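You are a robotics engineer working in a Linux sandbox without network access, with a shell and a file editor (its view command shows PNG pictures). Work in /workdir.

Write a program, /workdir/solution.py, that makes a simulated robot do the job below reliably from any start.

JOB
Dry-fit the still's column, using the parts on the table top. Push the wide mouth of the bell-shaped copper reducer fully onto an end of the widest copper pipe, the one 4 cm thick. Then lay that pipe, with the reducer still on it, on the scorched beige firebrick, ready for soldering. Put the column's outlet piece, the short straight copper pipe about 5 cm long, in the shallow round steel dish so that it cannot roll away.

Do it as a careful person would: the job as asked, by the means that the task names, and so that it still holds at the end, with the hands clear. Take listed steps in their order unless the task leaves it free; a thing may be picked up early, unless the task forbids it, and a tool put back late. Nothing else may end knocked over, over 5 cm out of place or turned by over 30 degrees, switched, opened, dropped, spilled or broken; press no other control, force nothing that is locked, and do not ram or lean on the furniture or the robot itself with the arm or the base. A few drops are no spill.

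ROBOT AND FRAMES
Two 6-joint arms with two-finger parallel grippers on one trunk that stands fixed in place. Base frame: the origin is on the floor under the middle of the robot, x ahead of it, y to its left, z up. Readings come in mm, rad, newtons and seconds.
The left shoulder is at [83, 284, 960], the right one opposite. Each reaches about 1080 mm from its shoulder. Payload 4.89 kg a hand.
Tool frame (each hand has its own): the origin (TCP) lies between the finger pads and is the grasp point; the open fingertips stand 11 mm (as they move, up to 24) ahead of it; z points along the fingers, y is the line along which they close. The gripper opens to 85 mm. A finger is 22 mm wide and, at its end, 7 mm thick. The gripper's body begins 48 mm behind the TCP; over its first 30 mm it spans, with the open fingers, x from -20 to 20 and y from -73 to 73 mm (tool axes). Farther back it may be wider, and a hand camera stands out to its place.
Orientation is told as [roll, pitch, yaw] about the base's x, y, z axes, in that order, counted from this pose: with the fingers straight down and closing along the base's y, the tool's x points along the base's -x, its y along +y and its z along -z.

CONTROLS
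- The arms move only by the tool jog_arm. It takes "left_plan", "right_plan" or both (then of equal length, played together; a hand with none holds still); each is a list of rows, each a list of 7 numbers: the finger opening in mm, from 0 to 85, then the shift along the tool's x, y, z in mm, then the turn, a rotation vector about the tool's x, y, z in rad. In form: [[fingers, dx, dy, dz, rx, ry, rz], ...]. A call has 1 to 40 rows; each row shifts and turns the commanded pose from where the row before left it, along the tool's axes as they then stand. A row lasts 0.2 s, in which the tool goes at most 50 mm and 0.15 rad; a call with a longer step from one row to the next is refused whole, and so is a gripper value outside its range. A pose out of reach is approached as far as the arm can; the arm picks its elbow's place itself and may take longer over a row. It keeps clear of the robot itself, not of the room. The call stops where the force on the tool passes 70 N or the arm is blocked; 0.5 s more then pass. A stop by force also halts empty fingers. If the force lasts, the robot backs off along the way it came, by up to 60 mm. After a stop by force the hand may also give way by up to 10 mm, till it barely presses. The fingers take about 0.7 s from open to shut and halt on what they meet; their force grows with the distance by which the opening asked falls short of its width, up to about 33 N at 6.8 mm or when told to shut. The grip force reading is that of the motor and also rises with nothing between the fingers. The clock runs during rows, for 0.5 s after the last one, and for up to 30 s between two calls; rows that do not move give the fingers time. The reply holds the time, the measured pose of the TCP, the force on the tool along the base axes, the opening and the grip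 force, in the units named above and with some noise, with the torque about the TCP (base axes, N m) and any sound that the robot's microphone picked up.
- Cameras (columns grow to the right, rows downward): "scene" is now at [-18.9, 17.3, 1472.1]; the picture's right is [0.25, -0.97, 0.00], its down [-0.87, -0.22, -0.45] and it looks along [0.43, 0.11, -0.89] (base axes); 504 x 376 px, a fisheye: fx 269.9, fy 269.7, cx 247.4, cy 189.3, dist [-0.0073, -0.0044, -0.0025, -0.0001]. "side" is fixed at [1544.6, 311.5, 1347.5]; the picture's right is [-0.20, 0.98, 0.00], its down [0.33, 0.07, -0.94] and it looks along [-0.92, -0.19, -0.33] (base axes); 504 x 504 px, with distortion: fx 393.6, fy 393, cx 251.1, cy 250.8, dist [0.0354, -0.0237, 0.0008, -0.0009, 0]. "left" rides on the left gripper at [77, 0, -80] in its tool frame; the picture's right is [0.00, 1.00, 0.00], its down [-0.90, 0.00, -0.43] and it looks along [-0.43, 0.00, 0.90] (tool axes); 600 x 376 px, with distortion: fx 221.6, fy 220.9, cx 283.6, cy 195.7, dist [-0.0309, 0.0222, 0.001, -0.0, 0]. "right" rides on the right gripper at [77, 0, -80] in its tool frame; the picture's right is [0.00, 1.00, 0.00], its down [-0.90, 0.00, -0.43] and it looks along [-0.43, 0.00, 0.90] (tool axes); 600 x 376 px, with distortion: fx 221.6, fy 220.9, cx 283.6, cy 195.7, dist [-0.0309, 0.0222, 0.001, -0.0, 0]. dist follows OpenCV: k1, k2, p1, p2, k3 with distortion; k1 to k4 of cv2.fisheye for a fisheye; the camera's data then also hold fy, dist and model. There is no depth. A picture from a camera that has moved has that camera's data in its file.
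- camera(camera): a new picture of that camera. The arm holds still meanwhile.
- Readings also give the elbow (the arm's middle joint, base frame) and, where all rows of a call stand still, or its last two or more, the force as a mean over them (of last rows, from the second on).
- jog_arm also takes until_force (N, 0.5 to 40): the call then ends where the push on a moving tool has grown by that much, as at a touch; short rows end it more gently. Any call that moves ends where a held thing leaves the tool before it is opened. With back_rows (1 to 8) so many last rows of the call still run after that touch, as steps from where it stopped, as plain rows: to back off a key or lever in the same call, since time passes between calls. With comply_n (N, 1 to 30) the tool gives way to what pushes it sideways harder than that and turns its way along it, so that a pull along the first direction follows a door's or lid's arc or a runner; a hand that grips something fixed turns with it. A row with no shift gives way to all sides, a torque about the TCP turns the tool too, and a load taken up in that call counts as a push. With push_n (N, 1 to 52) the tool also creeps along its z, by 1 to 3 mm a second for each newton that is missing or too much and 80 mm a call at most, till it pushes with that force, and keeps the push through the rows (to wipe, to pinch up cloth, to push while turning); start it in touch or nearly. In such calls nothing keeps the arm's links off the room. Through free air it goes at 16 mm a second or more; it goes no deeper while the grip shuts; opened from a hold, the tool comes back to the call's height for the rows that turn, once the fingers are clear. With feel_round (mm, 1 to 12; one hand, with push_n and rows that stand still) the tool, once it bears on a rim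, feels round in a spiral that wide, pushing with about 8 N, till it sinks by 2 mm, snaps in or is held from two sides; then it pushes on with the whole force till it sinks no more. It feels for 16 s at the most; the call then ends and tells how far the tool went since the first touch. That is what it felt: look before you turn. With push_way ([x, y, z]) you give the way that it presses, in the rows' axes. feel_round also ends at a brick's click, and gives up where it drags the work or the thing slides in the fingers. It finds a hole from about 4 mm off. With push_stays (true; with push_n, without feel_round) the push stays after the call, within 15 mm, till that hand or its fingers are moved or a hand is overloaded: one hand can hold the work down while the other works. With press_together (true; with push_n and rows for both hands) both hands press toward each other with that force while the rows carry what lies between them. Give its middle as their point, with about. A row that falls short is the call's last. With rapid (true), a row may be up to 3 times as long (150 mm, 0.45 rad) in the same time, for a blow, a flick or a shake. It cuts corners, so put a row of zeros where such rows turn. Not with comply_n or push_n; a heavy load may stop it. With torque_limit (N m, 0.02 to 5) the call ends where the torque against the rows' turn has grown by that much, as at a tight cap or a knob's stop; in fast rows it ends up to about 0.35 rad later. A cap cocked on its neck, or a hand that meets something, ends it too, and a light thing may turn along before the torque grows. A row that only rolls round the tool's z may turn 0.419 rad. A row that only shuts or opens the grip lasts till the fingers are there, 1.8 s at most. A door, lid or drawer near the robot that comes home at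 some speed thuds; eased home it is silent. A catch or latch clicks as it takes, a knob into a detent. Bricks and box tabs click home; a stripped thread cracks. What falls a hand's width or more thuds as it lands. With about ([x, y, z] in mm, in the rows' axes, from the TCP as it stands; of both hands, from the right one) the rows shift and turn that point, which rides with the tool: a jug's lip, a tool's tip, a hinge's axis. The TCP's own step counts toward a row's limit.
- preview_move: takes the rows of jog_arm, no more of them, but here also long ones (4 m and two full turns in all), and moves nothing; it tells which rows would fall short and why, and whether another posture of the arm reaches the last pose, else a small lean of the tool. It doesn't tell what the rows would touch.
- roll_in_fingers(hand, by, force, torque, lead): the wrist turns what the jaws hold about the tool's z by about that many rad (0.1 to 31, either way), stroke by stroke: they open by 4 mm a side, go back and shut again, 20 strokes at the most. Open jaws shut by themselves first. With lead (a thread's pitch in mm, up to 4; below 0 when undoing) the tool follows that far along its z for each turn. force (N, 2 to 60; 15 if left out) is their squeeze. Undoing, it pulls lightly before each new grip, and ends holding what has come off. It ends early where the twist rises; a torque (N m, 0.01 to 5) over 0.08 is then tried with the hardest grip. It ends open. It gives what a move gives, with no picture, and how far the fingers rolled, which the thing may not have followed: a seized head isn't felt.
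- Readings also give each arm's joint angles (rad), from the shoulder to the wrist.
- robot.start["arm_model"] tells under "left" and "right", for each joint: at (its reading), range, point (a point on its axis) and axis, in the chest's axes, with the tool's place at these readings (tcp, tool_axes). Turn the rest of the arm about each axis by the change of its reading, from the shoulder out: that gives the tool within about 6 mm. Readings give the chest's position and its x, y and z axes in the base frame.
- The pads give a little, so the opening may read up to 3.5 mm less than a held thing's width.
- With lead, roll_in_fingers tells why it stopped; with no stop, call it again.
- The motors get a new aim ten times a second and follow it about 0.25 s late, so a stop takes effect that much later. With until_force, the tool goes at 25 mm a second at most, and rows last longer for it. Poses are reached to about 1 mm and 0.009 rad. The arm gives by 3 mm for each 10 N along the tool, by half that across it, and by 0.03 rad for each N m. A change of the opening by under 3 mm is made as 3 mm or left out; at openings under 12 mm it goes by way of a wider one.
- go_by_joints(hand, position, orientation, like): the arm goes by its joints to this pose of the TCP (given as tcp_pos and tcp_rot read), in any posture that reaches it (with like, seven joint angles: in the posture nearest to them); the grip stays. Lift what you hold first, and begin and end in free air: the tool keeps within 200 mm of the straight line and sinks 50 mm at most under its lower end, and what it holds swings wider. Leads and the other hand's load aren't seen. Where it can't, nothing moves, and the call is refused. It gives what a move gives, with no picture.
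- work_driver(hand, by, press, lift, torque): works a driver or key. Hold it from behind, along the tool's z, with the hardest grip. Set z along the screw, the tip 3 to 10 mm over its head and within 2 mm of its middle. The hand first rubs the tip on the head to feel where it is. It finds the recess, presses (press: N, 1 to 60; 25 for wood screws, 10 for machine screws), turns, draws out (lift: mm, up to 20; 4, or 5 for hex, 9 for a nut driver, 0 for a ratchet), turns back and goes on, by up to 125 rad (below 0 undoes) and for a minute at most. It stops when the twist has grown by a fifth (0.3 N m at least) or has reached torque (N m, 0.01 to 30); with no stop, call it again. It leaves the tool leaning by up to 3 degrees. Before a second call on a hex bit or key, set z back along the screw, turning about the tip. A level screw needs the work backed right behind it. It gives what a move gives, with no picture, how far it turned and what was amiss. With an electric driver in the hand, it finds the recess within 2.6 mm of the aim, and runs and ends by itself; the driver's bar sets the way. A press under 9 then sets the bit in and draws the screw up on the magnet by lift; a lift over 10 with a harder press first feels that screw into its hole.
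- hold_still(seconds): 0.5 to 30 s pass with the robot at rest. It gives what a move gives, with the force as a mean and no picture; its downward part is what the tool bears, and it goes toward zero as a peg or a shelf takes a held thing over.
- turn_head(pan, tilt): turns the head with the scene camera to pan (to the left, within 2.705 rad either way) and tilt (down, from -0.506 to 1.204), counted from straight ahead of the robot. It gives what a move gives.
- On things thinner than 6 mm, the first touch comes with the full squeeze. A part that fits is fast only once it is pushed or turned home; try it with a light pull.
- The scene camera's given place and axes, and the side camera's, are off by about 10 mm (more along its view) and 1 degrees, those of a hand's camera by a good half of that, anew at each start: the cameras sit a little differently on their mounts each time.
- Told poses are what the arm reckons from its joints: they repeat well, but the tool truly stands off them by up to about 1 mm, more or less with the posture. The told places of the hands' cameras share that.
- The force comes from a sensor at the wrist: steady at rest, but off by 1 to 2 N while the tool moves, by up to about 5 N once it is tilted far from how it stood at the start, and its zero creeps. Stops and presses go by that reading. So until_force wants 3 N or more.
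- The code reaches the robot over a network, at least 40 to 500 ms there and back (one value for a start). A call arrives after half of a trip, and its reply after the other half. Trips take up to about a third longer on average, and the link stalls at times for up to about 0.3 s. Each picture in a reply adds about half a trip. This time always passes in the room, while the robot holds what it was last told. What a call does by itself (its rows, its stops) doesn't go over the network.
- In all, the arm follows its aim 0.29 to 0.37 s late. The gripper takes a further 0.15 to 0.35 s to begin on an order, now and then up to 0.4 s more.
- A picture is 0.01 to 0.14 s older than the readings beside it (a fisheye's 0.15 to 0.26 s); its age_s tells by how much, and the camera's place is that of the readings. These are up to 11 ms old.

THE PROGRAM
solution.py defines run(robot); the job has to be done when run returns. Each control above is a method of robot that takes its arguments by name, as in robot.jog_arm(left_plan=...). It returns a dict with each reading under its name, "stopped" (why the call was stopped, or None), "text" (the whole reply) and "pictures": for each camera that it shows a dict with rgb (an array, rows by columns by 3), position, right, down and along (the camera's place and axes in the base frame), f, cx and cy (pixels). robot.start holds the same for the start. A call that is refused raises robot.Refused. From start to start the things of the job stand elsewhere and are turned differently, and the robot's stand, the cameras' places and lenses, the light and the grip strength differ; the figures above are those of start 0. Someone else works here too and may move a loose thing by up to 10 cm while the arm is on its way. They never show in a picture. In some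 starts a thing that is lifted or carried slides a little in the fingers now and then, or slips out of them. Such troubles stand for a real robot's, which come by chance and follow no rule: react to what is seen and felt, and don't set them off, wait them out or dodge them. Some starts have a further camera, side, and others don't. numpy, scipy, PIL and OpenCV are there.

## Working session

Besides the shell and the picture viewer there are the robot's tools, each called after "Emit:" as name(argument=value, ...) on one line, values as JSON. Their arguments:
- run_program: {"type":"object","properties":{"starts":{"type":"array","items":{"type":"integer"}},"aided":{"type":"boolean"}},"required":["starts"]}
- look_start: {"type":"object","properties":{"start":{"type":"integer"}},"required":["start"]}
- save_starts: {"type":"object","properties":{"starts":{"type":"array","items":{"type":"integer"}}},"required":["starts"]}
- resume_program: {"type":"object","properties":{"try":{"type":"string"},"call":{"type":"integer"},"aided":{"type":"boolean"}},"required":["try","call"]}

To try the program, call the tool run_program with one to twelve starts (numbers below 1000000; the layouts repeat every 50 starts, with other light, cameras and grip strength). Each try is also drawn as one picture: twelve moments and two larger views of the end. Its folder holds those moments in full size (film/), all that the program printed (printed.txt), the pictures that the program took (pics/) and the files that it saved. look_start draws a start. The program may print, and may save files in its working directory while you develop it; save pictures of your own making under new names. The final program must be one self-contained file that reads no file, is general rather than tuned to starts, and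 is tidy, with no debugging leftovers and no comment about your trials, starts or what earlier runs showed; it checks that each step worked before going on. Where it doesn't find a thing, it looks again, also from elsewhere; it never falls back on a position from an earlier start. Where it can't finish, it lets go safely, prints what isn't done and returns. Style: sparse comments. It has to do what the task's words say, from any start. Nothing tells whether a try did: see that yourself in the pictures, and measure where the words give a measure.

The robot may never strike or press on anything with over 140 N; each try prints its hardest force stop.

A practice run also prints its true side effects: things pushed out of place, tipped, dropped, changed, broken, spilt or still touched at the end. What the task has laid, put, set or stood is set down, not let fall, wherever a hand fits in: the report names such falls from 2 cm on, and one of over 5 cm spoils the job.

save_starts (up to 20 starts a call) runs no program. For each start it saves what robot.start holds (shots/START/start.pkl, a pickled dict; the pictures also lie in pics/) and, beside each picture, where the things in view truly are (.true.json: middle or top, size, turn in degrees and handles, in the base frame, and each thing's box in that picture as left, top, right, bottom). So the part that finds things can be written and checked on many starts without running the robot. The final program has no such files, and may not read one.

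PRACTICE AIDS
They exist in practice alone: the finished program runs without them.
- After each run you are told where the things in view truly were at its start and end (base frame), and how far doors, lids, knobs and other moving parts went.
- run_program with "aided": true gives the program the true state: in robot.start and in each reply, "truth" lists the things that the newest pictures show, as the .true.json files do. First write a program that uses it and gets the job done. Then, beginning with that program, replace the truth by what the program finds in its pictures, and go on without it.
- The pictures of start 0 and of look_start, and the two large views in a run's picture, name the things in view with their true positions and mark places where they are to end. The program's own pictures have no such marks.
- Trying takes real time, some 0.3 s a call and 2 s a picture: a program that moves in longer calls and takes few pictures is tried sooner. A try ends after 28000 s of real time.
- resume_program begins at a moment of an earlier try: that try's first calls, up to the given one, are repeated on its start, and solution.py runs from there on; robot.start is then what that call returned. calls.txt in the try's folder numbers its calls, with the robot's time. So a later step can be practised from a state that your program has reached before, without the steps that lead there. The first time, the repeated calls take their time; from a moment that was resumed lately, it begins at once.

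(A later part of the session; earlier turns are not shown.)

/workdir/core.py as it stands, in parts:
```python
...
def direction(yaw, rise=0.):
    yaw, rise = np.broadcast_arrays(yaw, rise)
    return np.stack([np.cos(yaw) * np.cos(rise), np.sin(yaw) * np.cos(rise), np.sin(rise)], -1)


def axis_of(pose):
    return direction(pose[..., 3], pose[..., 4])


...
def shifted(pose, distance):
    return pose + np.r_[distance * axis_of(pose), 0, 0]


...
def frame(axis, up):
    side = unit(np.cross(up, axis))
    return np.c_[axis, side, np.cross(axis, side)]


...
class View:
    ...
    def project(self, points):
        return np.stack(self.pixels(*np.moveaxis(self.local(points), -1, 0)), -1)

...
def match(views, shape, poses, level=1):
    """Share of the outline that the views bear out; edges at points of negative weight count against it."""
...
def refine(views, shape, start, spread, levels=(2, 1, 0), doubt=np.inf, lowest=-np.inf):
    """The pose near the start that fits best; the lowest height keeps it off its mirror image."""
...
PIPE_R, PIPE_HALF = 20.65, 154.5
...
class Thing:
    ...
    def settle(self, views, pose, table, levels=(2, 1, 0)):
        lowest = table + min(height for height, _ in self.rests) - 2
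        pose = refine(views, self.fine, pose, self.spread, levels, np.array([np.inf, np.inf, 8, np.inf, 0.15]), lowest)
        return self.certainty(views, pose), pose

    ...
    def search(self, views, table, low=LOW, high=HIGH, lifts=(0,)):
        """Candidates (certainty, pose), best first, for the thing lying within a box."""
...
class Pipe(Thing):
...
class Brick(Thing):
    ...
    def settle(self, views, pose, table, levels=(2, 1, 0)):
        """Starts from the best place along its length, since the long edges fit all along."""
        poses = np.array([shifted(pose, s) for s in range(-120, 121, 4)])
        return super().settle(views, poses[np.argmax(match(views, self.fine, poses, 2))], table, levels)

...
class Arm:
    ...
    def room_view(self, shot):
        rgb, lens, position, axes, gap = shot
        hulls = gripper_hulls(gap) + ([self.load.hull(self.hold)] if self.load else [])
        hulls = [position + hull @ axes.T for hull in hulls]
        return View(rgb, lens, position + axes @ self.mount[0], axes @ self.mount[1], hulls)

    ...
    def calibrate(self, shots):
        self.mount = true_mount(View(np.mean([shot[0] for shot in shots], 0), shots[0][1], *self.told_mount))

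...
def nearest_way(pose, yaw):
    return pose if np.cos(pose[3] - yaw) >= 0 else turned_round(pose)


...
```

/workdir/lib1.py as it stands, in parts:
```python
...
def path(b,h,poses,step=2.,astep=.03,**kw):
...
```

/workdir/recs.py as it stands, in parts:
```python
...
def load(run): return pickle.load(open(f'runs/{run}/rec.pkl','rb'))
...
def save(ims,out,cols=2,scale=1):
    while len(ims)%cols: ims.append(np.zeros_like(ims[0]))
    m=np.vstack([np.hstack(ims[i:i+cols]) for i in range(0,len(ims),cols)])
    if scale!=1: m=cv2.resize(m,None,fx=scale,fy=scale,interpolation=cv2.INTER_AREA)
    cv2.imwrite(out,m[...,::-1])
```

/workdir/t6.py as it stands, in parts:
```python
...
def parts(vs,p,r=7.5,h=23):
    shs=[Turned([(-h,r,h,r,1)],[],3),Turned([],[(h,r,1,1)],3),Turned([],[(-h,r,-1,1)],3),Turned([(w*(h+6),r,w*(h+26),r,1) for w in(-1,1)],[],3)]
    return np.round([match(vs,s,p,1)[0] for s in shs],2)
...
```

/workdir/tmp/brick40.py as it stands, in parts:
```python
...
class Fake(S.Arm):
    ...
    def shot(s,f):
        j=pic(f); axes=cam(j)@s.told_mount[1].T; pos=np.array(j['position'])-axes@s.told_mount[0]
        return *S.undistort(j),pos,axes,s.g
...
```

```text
truly, parts that move: first bend of the large copper sheet turns from 0 (shut) to 45 (open) degrees: -0 at the start, -0 to -0 on the way, -0 at the end; second bend of the large copper sheet turns from 0 (shut) to 45 (open) degrees: -0 at the start, -0 to -0 on the way, -0 at the end; third bend of the large copper sheet turns from 0 (shut) to 45 (open) degrees: 0 at the start, 0 to 0 on the way, -0 at the end; fourth bend of the large copper sheet turns from 0 (shut) to 45 (open) degrees: -0 at the start, -0 to -0 on the way, 0 at the end; fifth bend of the large copper sheet turns from 0 (shut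) to 45 (open) degrees: -0 at the start, -0 to -0 on the way, -0 at the end; eighth bend of the large copper sheet turns from 0 (shut) to 45 (open) degrees: -0 at the start, -0 to -0 on the way, -0 at the end; seventh bend of the large copper sheet turns from 0 (shut) to 45 (open) degrees: 0 at the start, 0 to 0 on the way, 0 at the end; ninth bend of the large copper sheet turns from 0 (shut) to 45 (open) degrees: -0 at the start, -0 to -0 on the way, -0 at the end
Done.

start 117: the program ran to its end; ended at 237 s after 155 calls; force stops 0; side effects: scale was pushed out of place; firebrick was pushed out of place; picture: runs/030_start117/film.png
truly, at the start (base frame, mm): wide copper pipe middle [703.0, -13.0, 911.0], turned -94.0 degrees; firebrick top [600.0, -380.0, 922.0], turned 90.0 degrees; short copper pipe middle [864.0, 230.0, 898.0], turned -5.0 degrees; steel parts dish middle [589.0, 475.0, 912.0], turned 1.0 degrees; medium copper pipe middle [626.0, 242.0, 901.0], turned -23.0 degrees; ninth bend of the large copper sheet middle [728.0, 361.0, 890.0], turned to -0.0 degrees (shut 0.0, open 45.0); eighth bend of the large copper sheet middle [728.0, 304.0, 890.0], turned to -0.0 degrees (shut 0.0, open 45.0); tenth bend of the large copper sheet middle [728.0, 418.0, 890.0], turned to -0.0 degrees (shut 0.0, open 45.0); 29 cm thin copper pipe middle [688.0, 204.0, 898.0], turned -22.0 degrees; copper tee middle [727.0, 463.0, 909.0], turned -40.0 degrees; seventh bend of the large copper sheet middle [728.0, 247.0, 890.0], turned to 0.0 degrees (shut 0.0, open 45.0); copper tee middle [752.0, 442.0, 902.0], turned -35.0 degrees; eleventh bend of the large copper sheet middle [728.0, 474.0, 890.0], turned to -0.0 degrees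 (shut 0.0, open 45.0); large copper sheet middle [728.0, 191.0, 890.0], turned 90.0 degrees; shallow copper elbow middle [818.0, 383.0, 900.0], turned -158.0 degrees; twelfth bend of the large copper sheet middle [728.0, 531.0, 890.0], turned to -0.0 degrees (shut 0.0, open 45.0)
truly, at the end (base frame, mm): wide copper pipe middle [649.0, -9.0, 911.0], turned -94.0 degrees; firebrick top [664.0, -578.0, 922.0], turned 91.0 degrees; short copper pipe middle [589.0, 474.0, 912.0], turned -7.0 degrees; steel parts dish middle [589.0, 475.0, 912.0], turned 1.0 degrees; copper tee middle [727.0, 463.0, 909.0], turned -40.0 degrees; firebrick middle [664.0, -578.0, 906.0], turned 91.0 degrees; tenth bend of the large copper sheet middle [728.0, 418.0, 890.0], turned to -0.0 degrees (shut 0.0, open 45.0); eleventh bend of the large copper sheet middle [728.0, 474.0, 890.0], turned to -0.0 degrees (shut 0.0, open 45.0); medium copper pipe middle [626.0, 242.0, 901.0], turned -23.0 degrees; copper tee middle [752.0, 442.0, 902.0], turned -35.0 degrees; ninth bend of the large copper sheet middle [728.0, 361.0, 890.0], turned to -0.0 degrees (shut 0.0, open 45.0); twelfth bend of the large copper sheet middle [728.0, 531.0, 890.0], turned to -0.0 degrees (shut 0.0, open 45.0); eighth bend of the large copper sheet middle [728.0, 304.0, 890.0], turned to -0.0 degrees (shut 0.0, open 45.0); flat copper ring middle [558.0, 676.0, 890.0], turned 90.0 degrees; seventh bend of the large copper sheet middle [728.0, 247.0, 890.0], turned to 0.0 degrees (shut 0.0, open 45.0); 29 cm thin copper pipe middle [688.0, 204.0, 898.0], turned -22.0 degrees
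truly, parts that move: ninth bend of the large copper sheet turns from 0 (shut) to 45 (open) degrees: -0 at the start, -0 to -0 on the way, -0 at the end; eighth bend of the large copper sheet turns from 0 (shut) to 45 (open) degrees: -0 at the start, -0 to -0 on the way, -0 at the end; tenth bend of the large copper sheet turns from 0 (shut) to 45 (open) degrees: -0 at the start, -0 to -0 on the way, -0 at the end; seventh bend of the large copper sheet turns from 0 (shut) to 45 (open) degrees: 0 at the start, 0 to 0 on the way, 0 at the end; eleventh bend of the large copper sheet turns from 0 (shut) to 45 (open) degrees: -0 at the start, -0 to -0 on the way, -0 at the end; twelfth bend of the large copper sheet turns from 0 (shut) to 45 (open) degrees: -0 at the start, -0 to -0 on the way, -0 at the end; sixth bend of the large copper sheet turns from 0 (shut) to 45 (open) degrees: 0 at the start, 0 to 0 on the way, 0 at the end; fifth bend of the large copper sheet turns from 0 (shut) to 45 (open) degrees: -0 at the start, -0 to -0 on the way, -0 at the end
Not done: push the reducer onto the wide pipe (the end of the held pipe was not found).
Not done: lay the pipe with the reducer on the firebrick (the reducer is not on the pipe).

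start 121: the program ran to its end; ended at 235 s after 145 calls; force stops 0; side effects: none; picture: runs/030_start121/film.png
truly, at the start (base frame, mm): wide copper pipe middle [703.0, -13.0, 911.0], turned -94.0 degrees; firebrick top [600.0, -380.0, 922.0], turned 90.0 degrees; short copper pipe middle [864.0, 230.0, 898.0], turned -5.0 degrees; steel parts dish middle [588.0, 454.0, 912.0], turned -107.0 degrees; medium copper pipe middle [626.0, 242.0, 901.0], turned -23.0 degrees; firebrick middle [600.0, -380.0, 906.0], turned 90.0 degrees; 29 cm thin copper pipe middle [688.0, 204.0, 898.0], turned -22.0 degrees; first bend of the large copper sheet middle [728.0, -150.0, 890.0], turned to -0.0 degrees (shut 0.0, open 45.0); second bend of the large copper sheet middle [728.0, -93.0, 890.0], turned to -0.0 degrees (shut 0.0, open 45.0); large copper sheet middle [728.0, 191.0, 890.0], turned 90.0 degrees; seventh bend of the large copper sheet middle [728.0, 247.0, 890.0], turned to 0.0 degrees (shut 0.0, open 45.0); sixth bend of the large copper sheet middle [728.0, 134.0, 890.0], turned to 0.0 degrees (shut 0.0, open 45.0); eighth bend of the large copper sheet middle [728.0, 304.0, 890.0], turned to -0.0 degrees (shut 0.0, open 45.0); third bend of the large copper sheet middle [728.0, -36.0, 890.0], turned to 0.0 degrees (shut 0.0, open 45.0); fifth bend of the large copper sheet middle [728.0, 77.0, 890.0], turned to -0.0 degrees (shut 0.0, open 45.0); ninth bend of the large copper sheet middle [728.0, 361.0, 890.0], turned to -0.0 degrees (shut 0.0, open 45.0)
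truly, at the end (base frame, mm): wide copper pipe middle [599.0, -377.0, 942.0], turned 0.0 degrees; firebrick top [600.0, -380.0, 922.0], turned 90.0 degrees; short copper pipe middle [587.0, 453.0, 912.0], turned -4.0 degrees; steel parts dish middle [588.0, 454.0, 912.0], turned -107.0 degrees; firebrick middle [600.0, -380.0, 906.0], turned 90.0 degrees; copper reducer coupling middle [599.0, -217.0, 942.0], turned 0.0 degrees; copper tee middle [727.0, 463.0, 909.0], turned -40.0 degrees; tenth bend of the large copper sheet middle [728.0, 418.0, 890.0], turned to -0.0 degrees (shut 0.0, open 45.0); eleventh bend of the large copper sheet middle [728.0, 474.0, 890.0], turned to 0.0 degrees (shut 0.0, open 45.0); copper tee middle [752.0, 442.0, 902.0], turned -35.0 degrees; medium copper pipe middle [626.0, 242.0, 901.0], turned -23.0 degrees; ninth bend of the large copper sheet middle [728.0, 361.0, 890.0], turned to -0.0 degrees (shut 0.0, open 45.0); twelfth bend of the large copper sheet middle [728.0, 531.0, 890.0], turned to -0.0 degrees (shut 0.0, open 45.0); eighth bend of the large copper sheet middle [728.0, 304.0, 890.0], turned to -0.0 degrees (shut 0.0, open 45.0); flat copper ring middle [558.0, 676.0, 890.0], turned 90.0 degrees; seventh bend of the large copper sheet middle [728.0, 247.0, 890.0], turned to 0.0 degrees (shut 0.0, open 45.0)
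truly, parts that move: first bend of the large copper sheet turns from 0 (shut) to 45 (open) degrees: -0 at the start, -0 to -0 on the way, -0 at the end; second bend of the large copper sheet turns from 0 (shut) to 45 (open) degrees: -0 at the start, -0 to -0 on the way, -0 at the end; seventh bend of the large copper sheet turns from 0 (shut) to 45 (open) degrees: 0 at the start, 0 to 0 on the way, 0 at the end; sixth bend of the large copper sheet turns from 0 (shut) to 45 (open) degrees: 0 at the start, 0 to 0 on the way, 0 at the end; eighth bend of the large copper sheet turns from 0 (shut) to 45 (open) degrees: -0 at the start, -0 to -0 on the way, -0 at the end; third bend of the large copper sheet turns from 0 (shut) to 45 (open) degrees: 0 at the start, 0 to 0 on the way, 0 at the end; fifth bend of the large copper sheet turns from 0 (shut) to 45 (open) degrees: -0 at the start, -0 to -0 on the way, -0 at the end; ninth bend of the large copper sheet turns from 0 (shut) to 45 (open) degrees: -0 at the start, -0 to -0 on the way, -0 at the end
Done.

start 126: the program ran to its end; ended at 282 s after 143 calls; force stops 0; side effects: none; picture: runs/030_start126/film.png
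truly, at the start (base frame, mm): wide copper pipe middle [703.0, 37.0, 911.0], turned -94.0 degrees; firebrick top [600.0, -330.0, 922.0], turned 90.0 degrees; short copper pipe middle [864.0, 280.0, 898.0], turned -5.0 degrees; steel parts dish middle [585.0, 504.0, 912.0], turned 101.0 degrees; medium copper pipe middle [626.0, 292.0, 901.0], turned -23.0 degrees; first bend of the large copper sheet middle [728.0, -100.0, 890.0], turned to -0.0 degrees (shut 0.0, open 45.0); firebrick middle [600.0, -330.0, 906.0], turned 90.0 degrees; second bend of the large copper sheet middle [728.0, -43.0, 890.0], turned to -0.0 degrees (shut 0.0, open 45.0); ninth bend of the large copper sheet middle [728.0, 411.0, 890.0], turned to -0.0 degrees (shut 0.0, open 45.0); copper tee middle [727.0, 513.0, 909.0], turned -40.0 degrees; eighth bend of the large copper sheet middle [728.0, 354.0, 890.0], turned to -0.0 degrees (shut 0.0, open 45.0); 29 cm thin copper pipe middle [688.0, 254.0, 898.0], turned -22.0 degrees; tenth bend of the large copper sheet middle [728.0, 468.0, 890.0], turned to -0.0 degrees (shut 0.0, open 45.0); third bend of the large copper sheet middle [728.0, 14.0, 890.0], turned to 0.0 degrees (shut 0.0, open 45.0); copper tee middle [752.0, 492.0, 902.0], turned -35.0 degrees; seventh bend of the large copper sheet middle [728.0, 297.0, 890.0], turned to 0.0 degrees (shut 0.0, open 45.0)
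truly, at the end (base frame, mm): wide copper pipe middle [600.0, -328.0, 942.0], turned 0.0 degrees; firebrick top [600.0, -330.0, 922.0], turned 90.0 degrees; short copper pipe middle [586.0, 504.0, 912.0], turned -4.0 degrees; steel parts dish middle [585.0, 504.0, 912.0], turned 101.0 degrees; firebrick middle [600.0, -330.0, 906.0], turned 90.0 degrees; medium copper pipe middle [626.0, 292.0, 901.0], turned -23.0 degrees; ninth bend of the large copper sheet middle [728.0, 411.0, 890.0], turned to -0.0 degrees (shut 0.0, open 45.0); copper tee middle [727.0, 513.0, 909.0], turned -40.0 degrees; tenth bend of the large copper sheet middle [728.0, 468.0, 890.0], turned to -0.0 degrees (shut 0.0, open 45.0); eighth bend of the large copper sheet middle [728.0, 354.0, 890.0], turned to -0.0 degrees (shut 0.0, open 45.0); copper tee middle [752.0, 492.0, 902.0], turned -35.0 degrees; eleventh bend of the large copper sheet middle [728.0, 524.0, 890.0], turned to -0.0 degrees (shut 0.0, open 45.0); 29 cm thin copper pipe middle [688.0, 254.0, 898.0], turned -22.0 degrees; seventh bend of the large copper sheet middle [728.0, 297.0, 890.0], turned to 0.0 degrees (shut 0.0, open 45.0); copper reducer coupling middle [601.0, -167.0, 942.0], turned 0.0 degrees; twelfth bend of the large copper sheet middle [728.0, 581.0, 890.0], turned to -0.0 degrees (shut 0.0, open 45.0)
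truly, parts that move: first bend of the large copper sheet turns from 0 (shut) to 45 (open) degrees: -0 at the start, -0 to -0 on the way, -0 at the end; second bend of the large copper sheet turns from 0 (shut) to 45 (open) degrees: -0 at the start, -0 to -0 on the way, -0 at the end; ninth bend of the large copper sheet turns from 0 (shut) to 45 (open) degrees: -0 at the start, -0 to -0 on the way, -0 at the end; eighth bend of the large copper sheet turns from 0 (shut) to 45 (open) degrees: -0 at the start, -0 to -0 on the way, -0 at the end; tenth bend of the large copper sheet turns from 0 (shut) to 45 (open) degrees: -0 at the start, -0 to -0 on the way, -0 at the end; third bend of the large copper sheet turns from 0 (shut) to 45 (open) degrees: 0 at the start, 0 to 0 on the way, 0 at the end; seventh bend of the large copper sheet turns from 0 (shut) to 45 (open) degrees: 0 at the start, 0 to 0 on the way, 0 at the end; fifth bend of the large copper sheet turns from 0 (shut) to 45 (open) degrees: -0 at the start, -0 to -0 on the way, -0 at the end
Done.

start 132: the program ran to its end; ended at 278 s after 147 calls; force stops 0; side effects: none; picture: runs/030_start132/film.png
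truly, at the start (base frame, mm): wide copper pipe middle [703.0, -62.0, 911.0], turned -94.0 degrees; firebrick top [600.0, -430.0, 922.0], turned 90.0 degrees; short copper pipe middle [864.0, 180.0, 898.0], turned -5.0 degrees; steel parts dish middle [569.0, 393.0, 912.0], turned -99.0 degrees; medium copper pipe middle [626.0, 192.0, 901.0], turned -23.0 degrees; 29 cm thin copper pipe middle [688.0, 154.0, 898.0], turned -22.0 degrees; large copper sheet middle [728.0, 141.0, 890.0], turned 90.0 degrees; seventh bend of the large copper sheet middle [727.0, 198.0, 890.0], turned to 0.0 degrees (shut 0.0, open 45.0); sixth bend of the large copper sheet middle [728.0, 84.0, 890.0], turned to 0.0 degrees (shut 0.0, open 45.0); firebrick middle [600.0, -430.0, 906.0], turned 90.0 degrees; eighth bend of the large copper sheet middle [727.0, 254.0, 890.0], turned to -0.0 degrees (shut 0.0, open 45.0); fifth bend of the large copper sheet middle [728.0, 28.0, 890.0], turned to -0.0 degrees (shut 0.0, open 45.0)
truly, at the end (base frame, mm): wide copper pipe middle [599.0, -428.0, 942.0], turned 0.0 degrees; firebrick top [600.0, -430.0, 922.0], turned 90.0 degrees; short copper pipe middle [569.0, 395.0, 912.0], turned -5.0 degrees; steel parts dish middle [569.0, 393.0, 912.0], turned -99.0 degrees; firebrick middle [600.0, -430.0, 906.0], turned 90.0 degrees; copper reducer coupling middle [600.0, -267.0, 942.0], turned 0.0 degrees; copper tee middle [729.0, 411.0, 909.0], turned -39.0 degrees; eleventh bend of the large copper sheet middle [727.0, 425.0, 890.0], turned to 0.0 degrees (shut 0.0, open 45.0); twelfth bend of the large copper sheet middle [727.0, 481.0, 890.0], turned to -0.0 degrees (shut 0.0, open 45.0); tenth bend of the large copper sheet middle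 [727.0, 368.0, 890.0], turned to -0.0 degrees (shut 0.0, open 45.0); flat copper ring middle [558.0, 626.0, 890.0], turned 90.0 degrees; copper tee middle [752.0, 392.0, 902.0], turned -35.0 degrees; ninth bend of the large copper sheet middle [727.0, 311.0, 890.0], turned to -0.0 degrees (shut 0.0, open 45.0); medium copper pipe middle [626.0, 192.0, 901.0], turned -23.0 degrees; eighth bend of the large copper sheet middle [727.0, 254.0, 890.0], turned to -0.0 degrees (shut 0.0, open 45.0); right-angle copper elbow middle [819.0, 419.0, 900.0], turned 28.0 degrees
truly, parts that move: seventh bend of the large copper sheet turns from 0 (shut) to 45 (open) degrees: 0 at the start, 0 to 0 on the way, 0 at the end; sixth bend of the large copper sheet turns from 0 (shut) to 45 (open) degrees: 0 at the start, 0 to 0 on the way, 0 at the end; eighth bend of the large copper sheet turns from 0 (shut) to 45 (open) degrees: -0 at the start, -0 to -0 on the way, -0 at the end; fifth bend of the large copper sheet turns from 0 (shut) to 45 (open) degrees: -0 at the start, -0 to -0 on the way, -0 at the end; ninth bend of the large copper sheet turns from 0 (shut) to 45 (open) degrees: -0 at the start, -0 to -0 on the way, -0 at the end; fourth bend of the large copper sheet turns from 0 (shut) to 45 (open) degrees: -0 at the start, -0 to -0 on the way, -0 at the end; second bend of the large copper sheet turns from 0 (shut) to 45 (open) degrees: -0 at the start, -0 to -0 on the way, -0 at the end; eleventh bend of the large copper sheet turns from 0 (shut) to 45 (open) degrees: -0 at the start, -0 to -0 on the way, 0 at the end
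Done.

start 135: the program ran to its end; ended at 287 s after 178 calls; force stops 0; side effects: none; picture: runs/030_start135/film.png
truly, at the start (base frame, mm): wide copper pipe middle [703.0, -13.0, 911.0], turned -94.0 degrees; firebrick top [600.0, -380.0, 922.0], turned 90.0 degrees; short copper pipe middle [864.0, 230.0, 898.0], turned -5.0 degrees; steel parts dish middle [570.0, 466.0, 912.0], turned 169.0 degrees; medium copper pipe middle [626.0, 242.0, 901.0], turned -23.0 degrees; 29 cm thin copper pipe middle [688.0, 204.0, 898.0], turned -22.0 degrees; first bend of the large copper sheet middle [728.0, -150.0, 890.0], turned to -0.0 degrees (shut 0.0, open 45.0); firebrick middle [600.0, -380.0, 906.0], turned 90.0 degrees; second bend of the large copper sheet middle [728.0, -93.0, 890.0], turned to -0.0 degrees (shut 0.0, open 45.0); eighth bend of the large copper sheet middle [728.0, 304.0, 890.0], turned to -0.0 degrees (shut 0.0, open 45.0); third bend of the large copper sheet middle [728.0, -36.0, 890.0], turned to 0.0 degrees (shut 0.0, open 45.0); ninth bend of the large copper sheet middle [728.0, 361.0, 890.0], turned to -0.0 degrees (shut 0.0, open 45.0); seventh bend of the large copper sheet middle [728.0, 247.0, 890.0], turned to 0.0 degrees (shut 0.0, open 45.0); tenth bend of the large copper sheet middle [728.0, 418.0, 890.0], turned to -0.0 degrees (shut 0.0, open 45.0); copper tee middle [727.0, 463.0, 909.0], turned -40.0 degrees; fourth bend of the large copper sheet middle [728.0, 21.0, 890.0], turned to -0.0 degrees (shut 0.0, open 45.0)
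truly, at the end (base frame, mm): wide copper pipe middle [600.0, -380.0, 942.0], turned 0.0 degrees; firebrick top [600.0, -380.0, 922.0], turned 90.0 degrees; short copper pipe middle [576.0, 468.0, 913.0], turned 10.0 degrees; steel parts dish middle [570.0, 466.0, 912.0], turned 169.0 degrees; firebrick middle [600.0, -380.0, 906.0], turned 90.0 degrees; copper reducer coupling middle [600.0, -219.0, 942.0], turned 0.0 degrees; copper tee middle [727.0, 463.0, 909.0], turned -40.0 degrees; tenth bend of the large copper sheet middle [728.0, 418.0, 890.0], turned to -0.0 degrees (shut 0.0, open 45.0); eleventh bend of the large copper sheet middle [728.0, 474.0, 890.0], turned to -0.0 degrees (shut 0.0, open 45.0); medium copper pipe middle [626.0, 242.0, 901.0], turned -23.0 degrees; copper tee middle [752.0, 442.0, 902.0], turned -35.0 degrees; ninth bend of the large copper sheet middle [728.0, 361.0, 890.0], turned to -0.0 degrees (shut 0.0, open 45.0); twelfth bend of the large copper sheet middle [728.0, 531.0, 890.0], turned to -0.0 degrees (shut 0.0, open 45.0); eighth bend of the large copper sheet middle [728.0, 304.0, 890.0], turned to -0.0 degrees (shut 0.0, open 45.0); flat copper ring middle [558.0, 676.0, 890.0], turned 90.0 degrees; seventh bend of the large copper sheet middle [728.0, 247.0, 890.0], turned to 0.0 degrees (shut 0.0, open 45.0)
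truly, parts that move: first bend of the large copper sheet turns from 0 (shut) to 45 (open) degrees: -0 at the start, -0 to -0 on the way, -0 at the end; second bend of the large copper sheet turns from 0 (shut) to 45 (open) degrees: -0 at the start, -0 to -0 on the way, -0 at the end; eighth bend of the large copper sheet turns from 0 (shut) to 45 (open) degrees: -0 at the start, -0 to -0 on the way, -0 at the end; third bend of the large copper sheet turns from 0 (shut) to 45 (open) degrees: 0 at the start, 0 to 0 on the way, -0 at the end; ninth bend of the large copper sheet turns from 0 (shut) to 45 (open) degrees: -0 at the start, -0 to -0 on the way, -0 at the end; seventh bend of the large copper sheet turns from 0 (shut) to 45 (open) degrees: 0 at the start, 0 to 0 on the way, 0 at the end; tenth bend of the large copper sheet turns from 0 (shut) to 45 (open) degrees: -0 at the start, -0 to -0 on the way, -0 at the end; fourth bend of the large copper sheet turns from 0 (shut) to 45 (open) degrees: -0 at the start, -0 to -0 on the way, -0 at the end
Done.

start 139: the program ran to its end; ended at 272 s after 161 calls; force stops 0; side effects: none; picture: runs/030_start139/film.png
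truly, at the start (base frame, mm): wide copper pipe middle [703.0, -63.0, 911.0], turned -94.0 degrees; firebrick top [600.0, -430.0, 922.0], turned 90.0 degrees; short copper pipe middle [864.0, 180.0, 898.0], turned -5.0 degrees; steel parts dish middle [574.0, 417.0, 912.0], turned -82.0 degrees; medium copper pipe middle [626.0, 192.0, 901.0], turned -23.0 degrees; ninth bend of the large copper sheet middle [728.0, 311.0, 890.0], turned to -0.0 degrees (shut 0.0, open 45.0); copper tee middle [727.0, 413.0, 909.0], turned -40.0 degrees; tenth bend of the large copper sheet middle [728.0, 368.0, 890.0], turned to -0.0 degrees (shut 0.0, open 45.0); eighth bend of the large copper sheet middle [728.0, 254.0, 890.0], turned to -0.0 degrees (shut 0.0, open 45.0); copper tee middle [752.0, 392.0, 902.0], turned -35.0 degrees; eleventh bend of the large copper sheet middle [728.0, 424.0, 890.0], turned to -0.0 degrees (shut 0.0, open 45.0); 29 cm thin copper pipe middle [688.0, 154.0, 898.0], turned -22.0 degrees; seventh bend of the large copper sheet middle [728.0, 197.0, 890.0], turned to 0.0 degrees (shut 0.0, open 45.0); twelfth bend of the large copper sheet middle [728.0, 481.0, 890.0], turned to -0.0 degrees (shut 0.0, open 45.0); first bend of the large copper sheet middle [728.0, -200.0, 890.0], turned to -0.0 degrees (shut 0.0, open 45.0); second bend of the large copper sheet middle [728.0, -143.0, 890.0], turned to -0.0 degrees (shut 0.0, open 45.0)
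truly, at the end (base frame, mm): wide copper pipe middle [600.0, -428.0, 942.0], turned 180.0 degrees; firebrick top [600.0, -430.0, 922.0], turned 90.0 degrees; short copper pipe middle [574.0, 417.0, 912.0], turned -5.0 degrees; steel parts dish middle [574.0, 417.0, 912.0], turned -82.0 degrees; firebrick middle [600.0, -430.0, 906.0], turned 90.0 degrees; copper reducer coupling middle [601.0, -267.0, 942.0], turned 0.0 degrees; copper tee middle [729.0, 411.0, 909.0], turned -39.0 degrees; eleventh bend of the large copper sheet middle [728.0, 424.0, 890.0], turned to -0.0 degrees (shut 0.0, open 45.0); twelfth bend of the large copper sheet middle [728.0, 481.0, 890.0], turned to -0.0 degrees (shut 0.0, open 45.0); flat copper ring middle [558.0, 626.0, 890.0], turned 90.0 degrees; tenth bend of the large copper sheet middle [728.0, 367.0, 890.0], turned to -0.0 degrees (shut 0.0, open 45.0); copper tee middle [752.0, 391.0, 902.0], turned -36.0 degrees; ninth bend of the large copper sheet middle [728.0, 311.0, 890.0], turned to -0.0 degrees (shut 0.0, open 45.0); medium copper pipe middle [626.0, 192.0, 902.0], turned -23.0 degrees; eighth bend of the large copper sheet middle [728.0, 254.0, 890.0], turned to -0.0 degrees (shut 0.0, open 45.0); right-angle copper elbow middle [819.0, 419.0, 900.0], turned 28.0 degrees
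truly, parts that move: ninth bend of the large copper sheet turns from 0 (shut) to 45 (open) degrees: -0 at the start, -0 to -0 on the way, -0 at the end; tenth bend of the large copper sheet turns from 0 (shut) to 45 (open) degrees: -0 at the start, -0 to -0 on the way, -0 at the end; eighth bend of the large copper sheet turns from 0 (shut) to 45 (open) degrees: -0 at the start, -0 to -0 on the way, -0 at the end; eleventh bend of the large copper sheet turns from 0 (shut) to 45 (open) degrees: -0 at the start, -0 to -0 on the way, -0 at the end; seventh bend of the large copper sheet turns from 0 (shut) to 45 (open) degrees: 0 at the start, 0 to 0 on the way, 0 at the end; twelfth bend of the large copper sheet turns from 0 (shut) to 45 (open) degrees: -0 at the start, -0 to -0 on the way, -0 at the end; first bend of the large copper sheet turns from 0 (shut) to 45 (open) degrees: -0 at the start, -0 to -0 on the way, -0 at the end; second bend of the large copper sheet turns from 0 (shut) to 45 (open) degrees: -0 at the start, -0 to -0 on the way, -0 at the end
Done.

start 143: the program ran to its end; ended at 334 s after 212 calls; force stops 0; side effects: none; picture: runs/030_start143/film.png
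truly, at the start (base frame, mm): wide copper pipe middle [703.0, 37.0, 911.0], turned -94.0 degrees; firebrick top [600.0, -330.0, 922.0], turned 90.0 degrees; short copper pipe middle [864.0, 280.0, 898.0], turned -5.0 degrees; steel parts dish middle [577.0, 507.0, 912.0], turned 172.0 degrees; medium copper pipe middle [626.0, 292.0, 901.0], turned -23.0 degrees; 29 cm thin copper pipe middle [688.0, 254.0, 898.0], turned -22.0 degrees; firebrick middle [600.0, -330.0, 906.0], turned 90.0 degrees; seventh bend of the large copper sheet middle [728.0, 297.0, 890.0], turned to 0.0 degrees (shut 0.0, open 45.0); large copper sheet middle [728.0, 241.0, 890.0], turned 90.0 degrees; eighth bend of the large copper sheet middle [728.0, 354.0, 890.0], turned to -0.0 degrees (shut 0.0, open 45.0); sixth bend of the large copper sheet middle [728.0, 184.0, 890.0], turned to 0.0 degrees (shut 0.0, open 45.0); first bend of the large copper sheet middle [728.0, -100.0, 890.0], turned to -0.0 degrees (shut 0.0, open 45.0); ninth bend of the large copper sheet middle [728.0, 411.0, 890.0], turned to -0.0 degrees (shut 0.0, open 45.0); second bend of the large copper sheet middle [728.0, -43.0, 890.0], turned to -0.0 degrees (shut 0.0, open 45.0); fifth bend of the large copper sheet middle [728.0, 127.0, 890.0], turned to -0.0 degrees (shut 0.0, open 45.0); tenth bend of the large copper sheet middle [728.0, 468.0, 890.0], turned to -0.0 degrees (shut 0.0, open 45.0)
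truly, at the end (base frame, mm): wide copper pipe middle [599.0, -327.0, 942.0], turned 0.0 degrees; firebrick top [600.0, -330.0, 922.0], turned 90.0 degrees; short copper pipe middle [593.0, 446.0, 912.0], turned -7.0 degrees; steel parts dish middle [594.0, 445.0, 912.0], turned 165.0 degrees; firebrick middle [600.0, -330.0, 906.0], turned 90.0 degrees; medium copper pipe middle [626.0, 292.0, 902.0], turned -23.0 degrees; ninth bend of the large copper sheet middle [728.0, 411.0, 890.0], turned to -0.0 degrees (shut 0.0, open 45.0); tenth bend of the large copper sheet middle [728.0, 467.0, 890.0], turned to 0.0 degrees (shut 0.0, open 45.0); copper tee middle [729.0, 511.0, 909.0], turned -39.0 degrees; eighth bend of the large copper sheet middle [728.0, 354.0, 890.0], turned to -0.0 degrees (shut 0.0, open 45.0); copper tee middle [752.0, 492.0, 902.0], turned -35.0 degrees; eleventh bend of the large copper sheet middle [728.0, 524.0, 890.0], turned to -0.0 degrees (shut 0.0, open 45.0); 29 cm thin copper pipe middle [688.0, 254.0, 898.0], turned -22.0 degrees; copper reducer coupling middle [598.0, -167.0, 942.0], turned 0.0 degrees; seventh bend of the large copper sheet middle [728.0, 297.0, 890.0], turned to 0.0 degrees (shut 0.0, open 45.0); twelfth bend of the large copper sheet middle [728.0, 581.0, 890.0], turned to -0.0 degrees (shut 0.0, open 45.0)
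truly, parts that move: seventh bend of the large copper sheet turns from 0 (shut) to 45 (open) degrees: 0 at the start, 0 to 0 on the way, 0 at the end; eighth bend of the large copper sheet turns from 0 (shut) to 45 (open) degrees: -0 at the start, -0 to -0 on the way, -0 at the end; sixth bend of the large copper sheet turns from 0 (shut) to 45 (open) degrees: 0 at the start, 0 to 0 on the way, 0 at the end; first bend of the large copper sheet turns from 0 (shut) to 45 (open) degrees: -0 at the start, -0 to -0 on the way, -0 at the end; ninth bend of the large copper sheet turns from 0 (shut) to 45 (open) degrees: -0 at the start, -0 to -0 on the way, -0 at the end; second bend of the large copper sheet turns from 0 (shut) to 45 (open) degrees: -0 at the start, -0 to -0 on the way, -0 at the end; fifth bend of the large copper sheet turns from 0 (shut) to 45 (open) degrees: -0 at the start, -0 to -0 on the way, -0 at the end; tenth bend of the large copper sheet turns from 0 (shut) to 45 (open) degrees: -0 at the start, -0 to -0 on the way, 0 at the end
Done.
```

View /workdir/runs/030_start117/film.png

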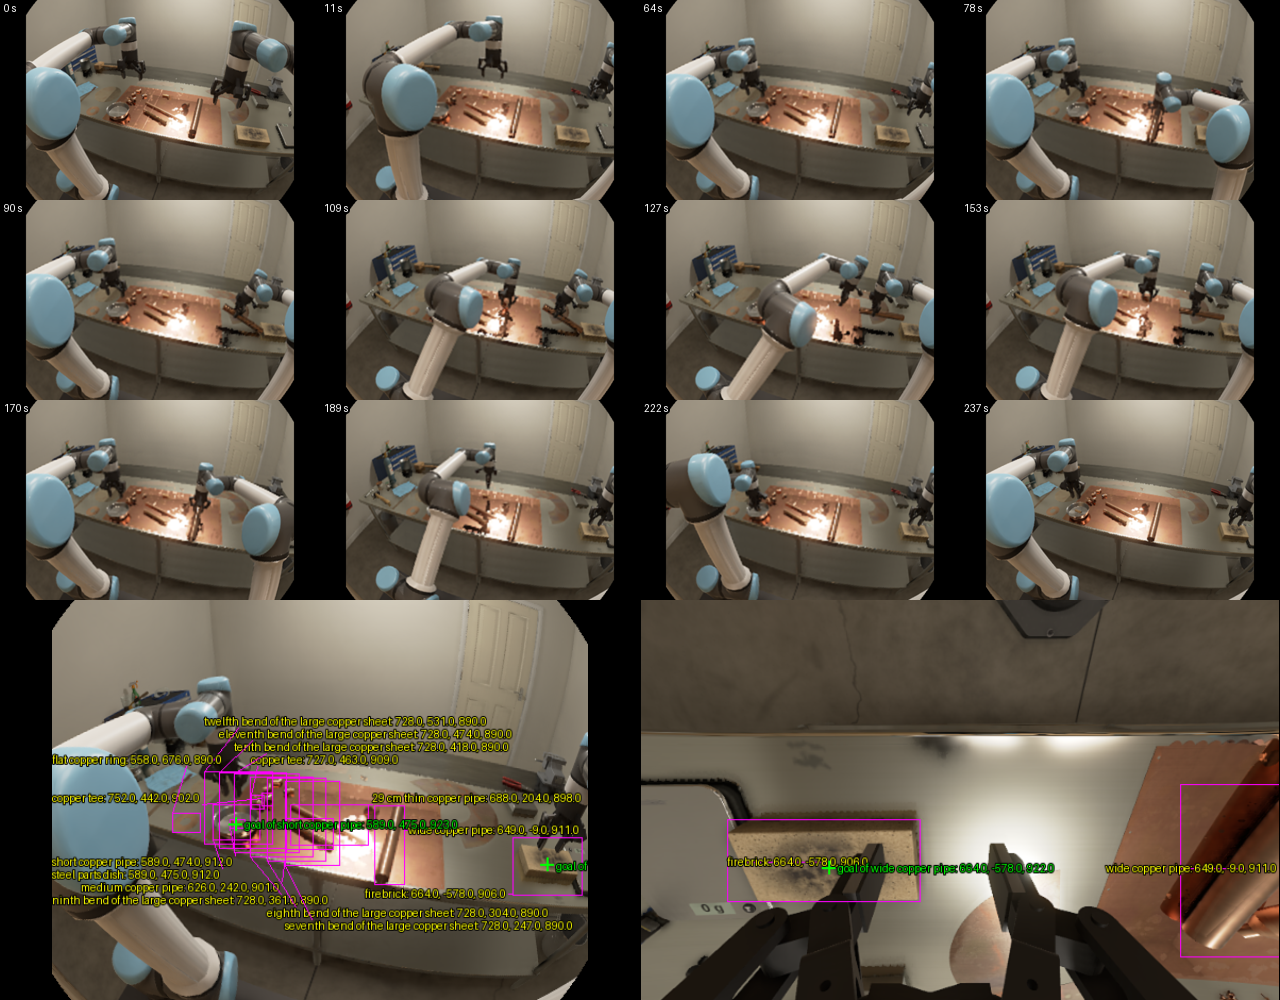

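```bash
cd /workdir && python3 - <<'E'
import glob,os,json
from PIL import Image, ImageDraw
d='runs/030_start117'
fs=[f for f in sorted(glob.glob(d+'/pics/*_left.png')+glob.glob(d+'/pics/*_right.png')) if not os.path.basename(f).startswith('000')][16:36]
W,H=300,188; C=5
im=Image.new('RGB',(W*C,H*((len(fs)+C-1)//C)))
for i,f in enumerate(fs):
    p=Image.open(f).convert('RGB').resize((W,H),Image.LANCZOS)
    ImageDraw.Draw(p).text((3,3),os.path.basename(f),fill=(255,255,0))
    im.paste(p,(W*(i%C),H*(i//C)))
    j=json.load(open(f[:-4]+'.json')); print(os.path.basename(f),j['position'],j['along'])
im.save('tmp/fs117.png')
E
sed -n 26,75p runs/030_start117/calls.txt | awk '{printf "%s:%s%s ", $1,$2,substr($4,1,1)}'
```

```text
034_right.png [589.9, -64.2, 1122.8] [0.4261, -0.0387, -0.9038]
037_right.png [694.3, 18.9, 1123.3] [0.4303, -0.0319, -0.9022]
039_right.png [629.2, -9.1, 1101.1] [0.4313, -0.0309, -0.9017]
041_right.png [624.4, -7.6, 1019.9] [0.6444, -0.0467, -0.7632]
044_right.png [624.4, -8.1, 974.7] [0.6446, -0.0468, -0.7631]
055_left.png [738.6, 124.2, 1082.8] [0.4074, -0.1497, -0.9009]
058_left.png [707.5, 38.9, 1082.4] [0.4048, -0.146, -0.9027]
060_left.png [714.0, 84.8, 1062.5] [0.4041, -0.1459, -0.903]
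062_left.png [705.6, 88.2, 1057.0] [0.2214, -0.0838, -0.9716]
065_left.png [705.6, 88.1, 1012.2] [0.2208, -0.0837, -0.9717]
074_right.png [705.9, -327.4, 1033.3] [-0.002, 0.6413, -0.7673]
075_left.png [678.4, 97.3, 1044.3] [0.5019, -0.1773, -0.8465]
078_left.png [741.0, -128.3, 1068.4] [0.0049, 0.7276, -0.686]
080_left.png [671.2, -128.6, 1070.2] [-0.0035, 0.7176, -0.6966]
082_right.png [706.3, -309.4, 1062.0] [-0.0002, 0.4443, -0.896]
083_left.png [671.2, -128.6, 1070.1] [-0.0036, 0.7175, -0.6967]
085_left.png [671.6, -119.5, 1047.5] [0.0043, 0.644, -0.7651]
088_left.png [742.2, -118.8, 1047.4] [-0.0031, 0.6423, -0.7665]
090_right.png [705.7, -308.5, 1062.9] [-0.0016, 0.4356, -0.9001]
091_left.png [742.1, -118.8, 1047.6] [-0.0028, 0.6421, -0.7666]
26:64.5j 27:68.2j 28:69.1j 29:69.2c 30:70.8j 31:70.9c 32:72.3j 33:72.4c 34:74.0j 35:74.1c 36:78.0j 37:78.0c 38:79.3j 39:81.5j 40:82.9j 41:84.0j 42:85.6j 43:90.3j 44:93.3j 45:94.5j 46:94.6c 47:96.0j 48:96.1c 49:97.3j 50:97.4c 51:99.5j 52:99.5c 53:103.4j 54:103.5c 55:104.7j 56:107.0j 57:108.3j 58:109.5j 59:111.0j 60:112.8j 61:113.8j 62:113.9c 63:114.1c 64:119.2j 65:119.3c 66:121.3j 67:121.4c 68:123.4j 69:123.5c 70:123.7c 71:125.2j 72:125.3c 73:127.2j 74:127.3c 75:128.7j 
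```

View /workdir/tmp/fs117.png

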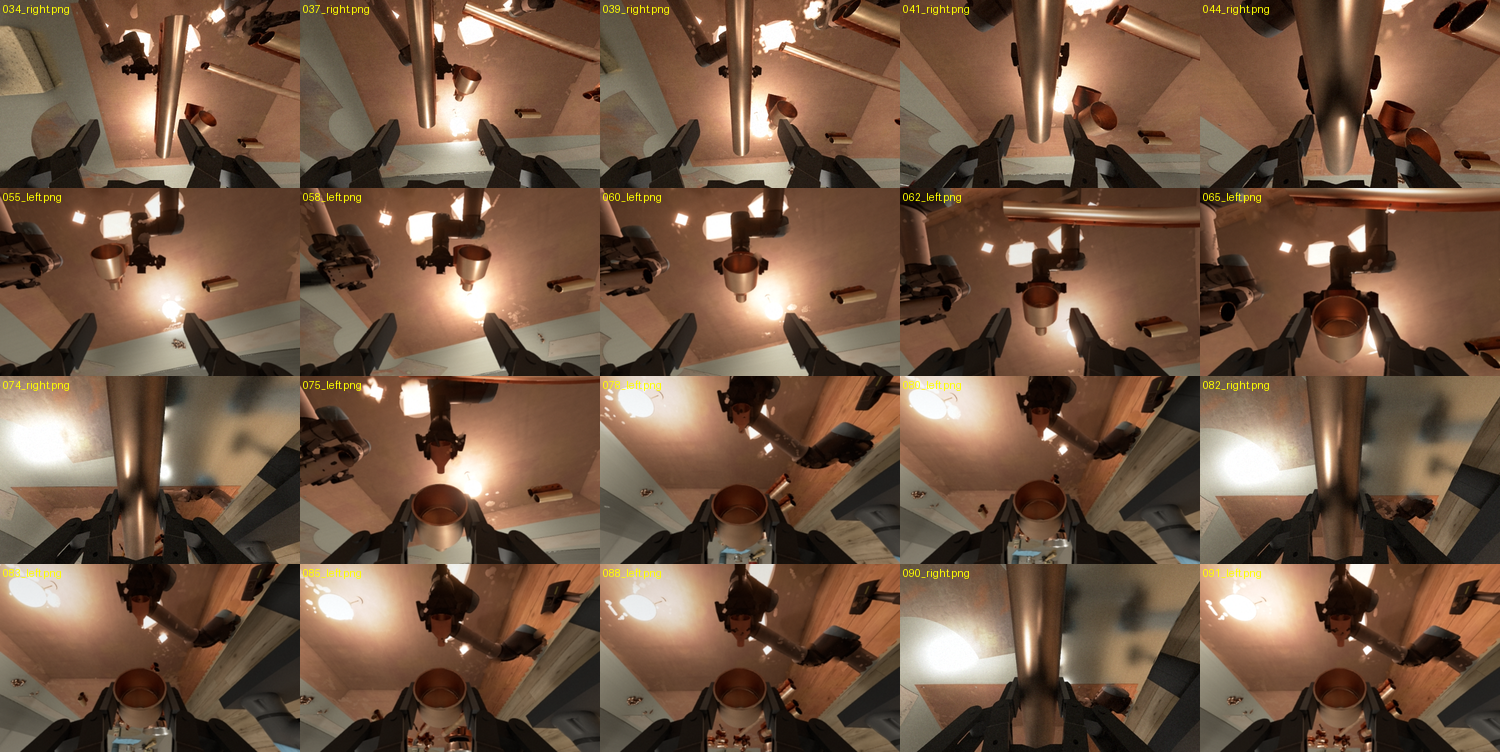

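```bash
cd /workdir && cat > tmp/pipe117.py <<'E'
import sys; sys.path.insert(0,'tmp')
from brick40 import *
np.set_printoptions(suppress=True,precision=2)
def run(d,show=False):
    fs=sorted(glob.glob(d+'/pics/*_right.json'))[1:]
    a=Fake(d); a.calibrate([a.shot(f) for f in fs[:8]])
    P=S.Pipe()
    v=[a.room_view(a.shot(f)) for f in fs[8:11]]
    c0=v[-1].position
    c,p=P.search(v,890,c0[:2]-[50,100],c0[:2]+[200,100])[0]; c,p=P.settle(v,p,890); p=S.nearest_way(p,0.)
    o=f'{d[-6:]} {c:.2f} {p[:3]}'
    a.g=57.3; ims=[]
    for f in fs[11:13]:
        w=a.room_view(a.shot(f)); ss=np.arange(-110,111,2)
        q=S.refine([w],P.held,p,np.array(P.spread)/2,(1,),np.array([2,2,2,.05,.05]))
        m=S.match([w],P.parts[2],np.array([S.shifted(q,s) for s in ss]),1)
        f2=S.match([w],P.fine,np.array([S.shifted(q,s) for s in ss]),1)
        o+=f' | {os.path.basename(f)[:3]} end best {ss[m.argmax()]:4d} {m.max():.2f} at0 {m[np.abs(ss)<=6].max():.2f}; fine best {ss[f2.argmax()]:4d} {f2.max():.2f} at0 {f2[np.abs(ss)<=6].max():.2f}'
        im=np.clip(w.rgb*(0.5+0.5*w.free[...,None]),0,255).astype(np.uint8).copy()
        ring=S.shifted(p,S.PIPE_HALF)[:3]+S.direction(np.arange(24)*np.pi/12)[:,[2,0,1]]*S.PIPE_R@S.frame(S.axis_of(p),S.UP).T
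        for u,vv in w.project(ring): cv2.circle(im,(int(u),int(vv)),1,(0,255,0),-1)
        ims.append(im)
    print(o); return np.hstack(ims)
if __name__=='__main__':
    ims=[run(d) for d in sys.argv[1:]]
    Image.fromarray(np.vstack(ims[:2])).save('tmp/pipe117.png')
E
python3 tmp/pipe117.py runs/030_start117 runs/030_start108 runs/030_start121 runs/030_start126 runs/026_start4[0124] runs/027_start4[5-8]
```

```text
art117 0.45 [705.73 -13.29 910.2 ] | 041 end best  -56 0.47 at0 0.16; fine best  -56 0.38 at0 0.30 | 044 end best  -58 0.44 at0 0.00; fine best  -58 0.39 at0 0.35
art108 0.44 [704.17 -13.85 910.08] | 042 end best    2 0.51 at0 0.51; fine best    2 0.44 at0 0.44 | 045 end best  -42 0.27 at0 0.00; fine best   62 0.39 at0 0.39
art121 0.43 [703.47 -12.54 909.41] | 041 end best    0 0.51 at0 0.51; fine best    2 0.45 at0 0.45 | 043 end best  -64 0.27 at0 0.00; fine best   58 0.38 at0 0.38
art126 0.47 [705.53  37.25 911.49] | 043 end best    2 0.52 at0 0.52; fine best    2 0.45 at0 0.45 | 045 end best  -50 0.21 at0 0.00; fine best    6 0.38 at0 0.38
tart40 0.49 [653.09 -63.14 910.42] | 042 end best    2 0.52 at0 0.52; fine best    2 0.45 at0 0.45 | 045 end best  -52 0.22 at0 0.00; fine best   80 0.38 at0 0.38
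tart41 0.43 [703.85 -62.52 909.76] | 043 end best    2 0.52 at0 0.52; fine best    2 0.44 at0 0.44 | 045 end best  -36 0.27 at0 0.00; fine best  -14 0.40 at0 0.40
tart42 0.47 [704.03 -63.53 909.74] | 043 end best    2 0.51 at0 0.51; fine best    2 0.44 at0 0.44 | 046 end best  -74 0.24 at0 0.00; fine best  -52 0.35 at0 0.35
tart44 0.43 [654.13 -13.26 908.74] | 043 end best    4 0.51 at0 0.51; fine best    4 0.44 at0 0.44 | 045 end best  -16 0.30 at0 0.28; fine best   26 0.40 at0 0.40
tart45 0.45 [654.21 -62.94 910.03] | 040 end best    0 0.51 at0 0.51; fine best    0 0.44 at0 0.44 | 043 end best  -58 0.26 at0 0.00; fine best  -42 0.37 at0 0.37
tart46 0.46 [702.03 -14.13 909.94] | 043 end best    4 0.52 at0 0.52; fine best    4 0.46 at0 0.46 | 045 end best  -30 0.27 at0 0.18; fine best   14 0.41 at0 0.41
tart47 0.43 [654.25 -12.78 910.07] | 042 end best    2 0.52 at0 0.52; fine best    2 0.44 at0 0.44 | 045 end best  -42 0.27 at0 0.00; fine best  -26 0.39 at0 0.39
tart48 0.46 [654.73 -13.62 910.19] | 043 end best    0 0.52 at0 0.52; fine best    2 0.44 at0 0.44 | 045 end best  -16 0.30 at0 0.26; fine best   12 0.40 at0 0.40
```

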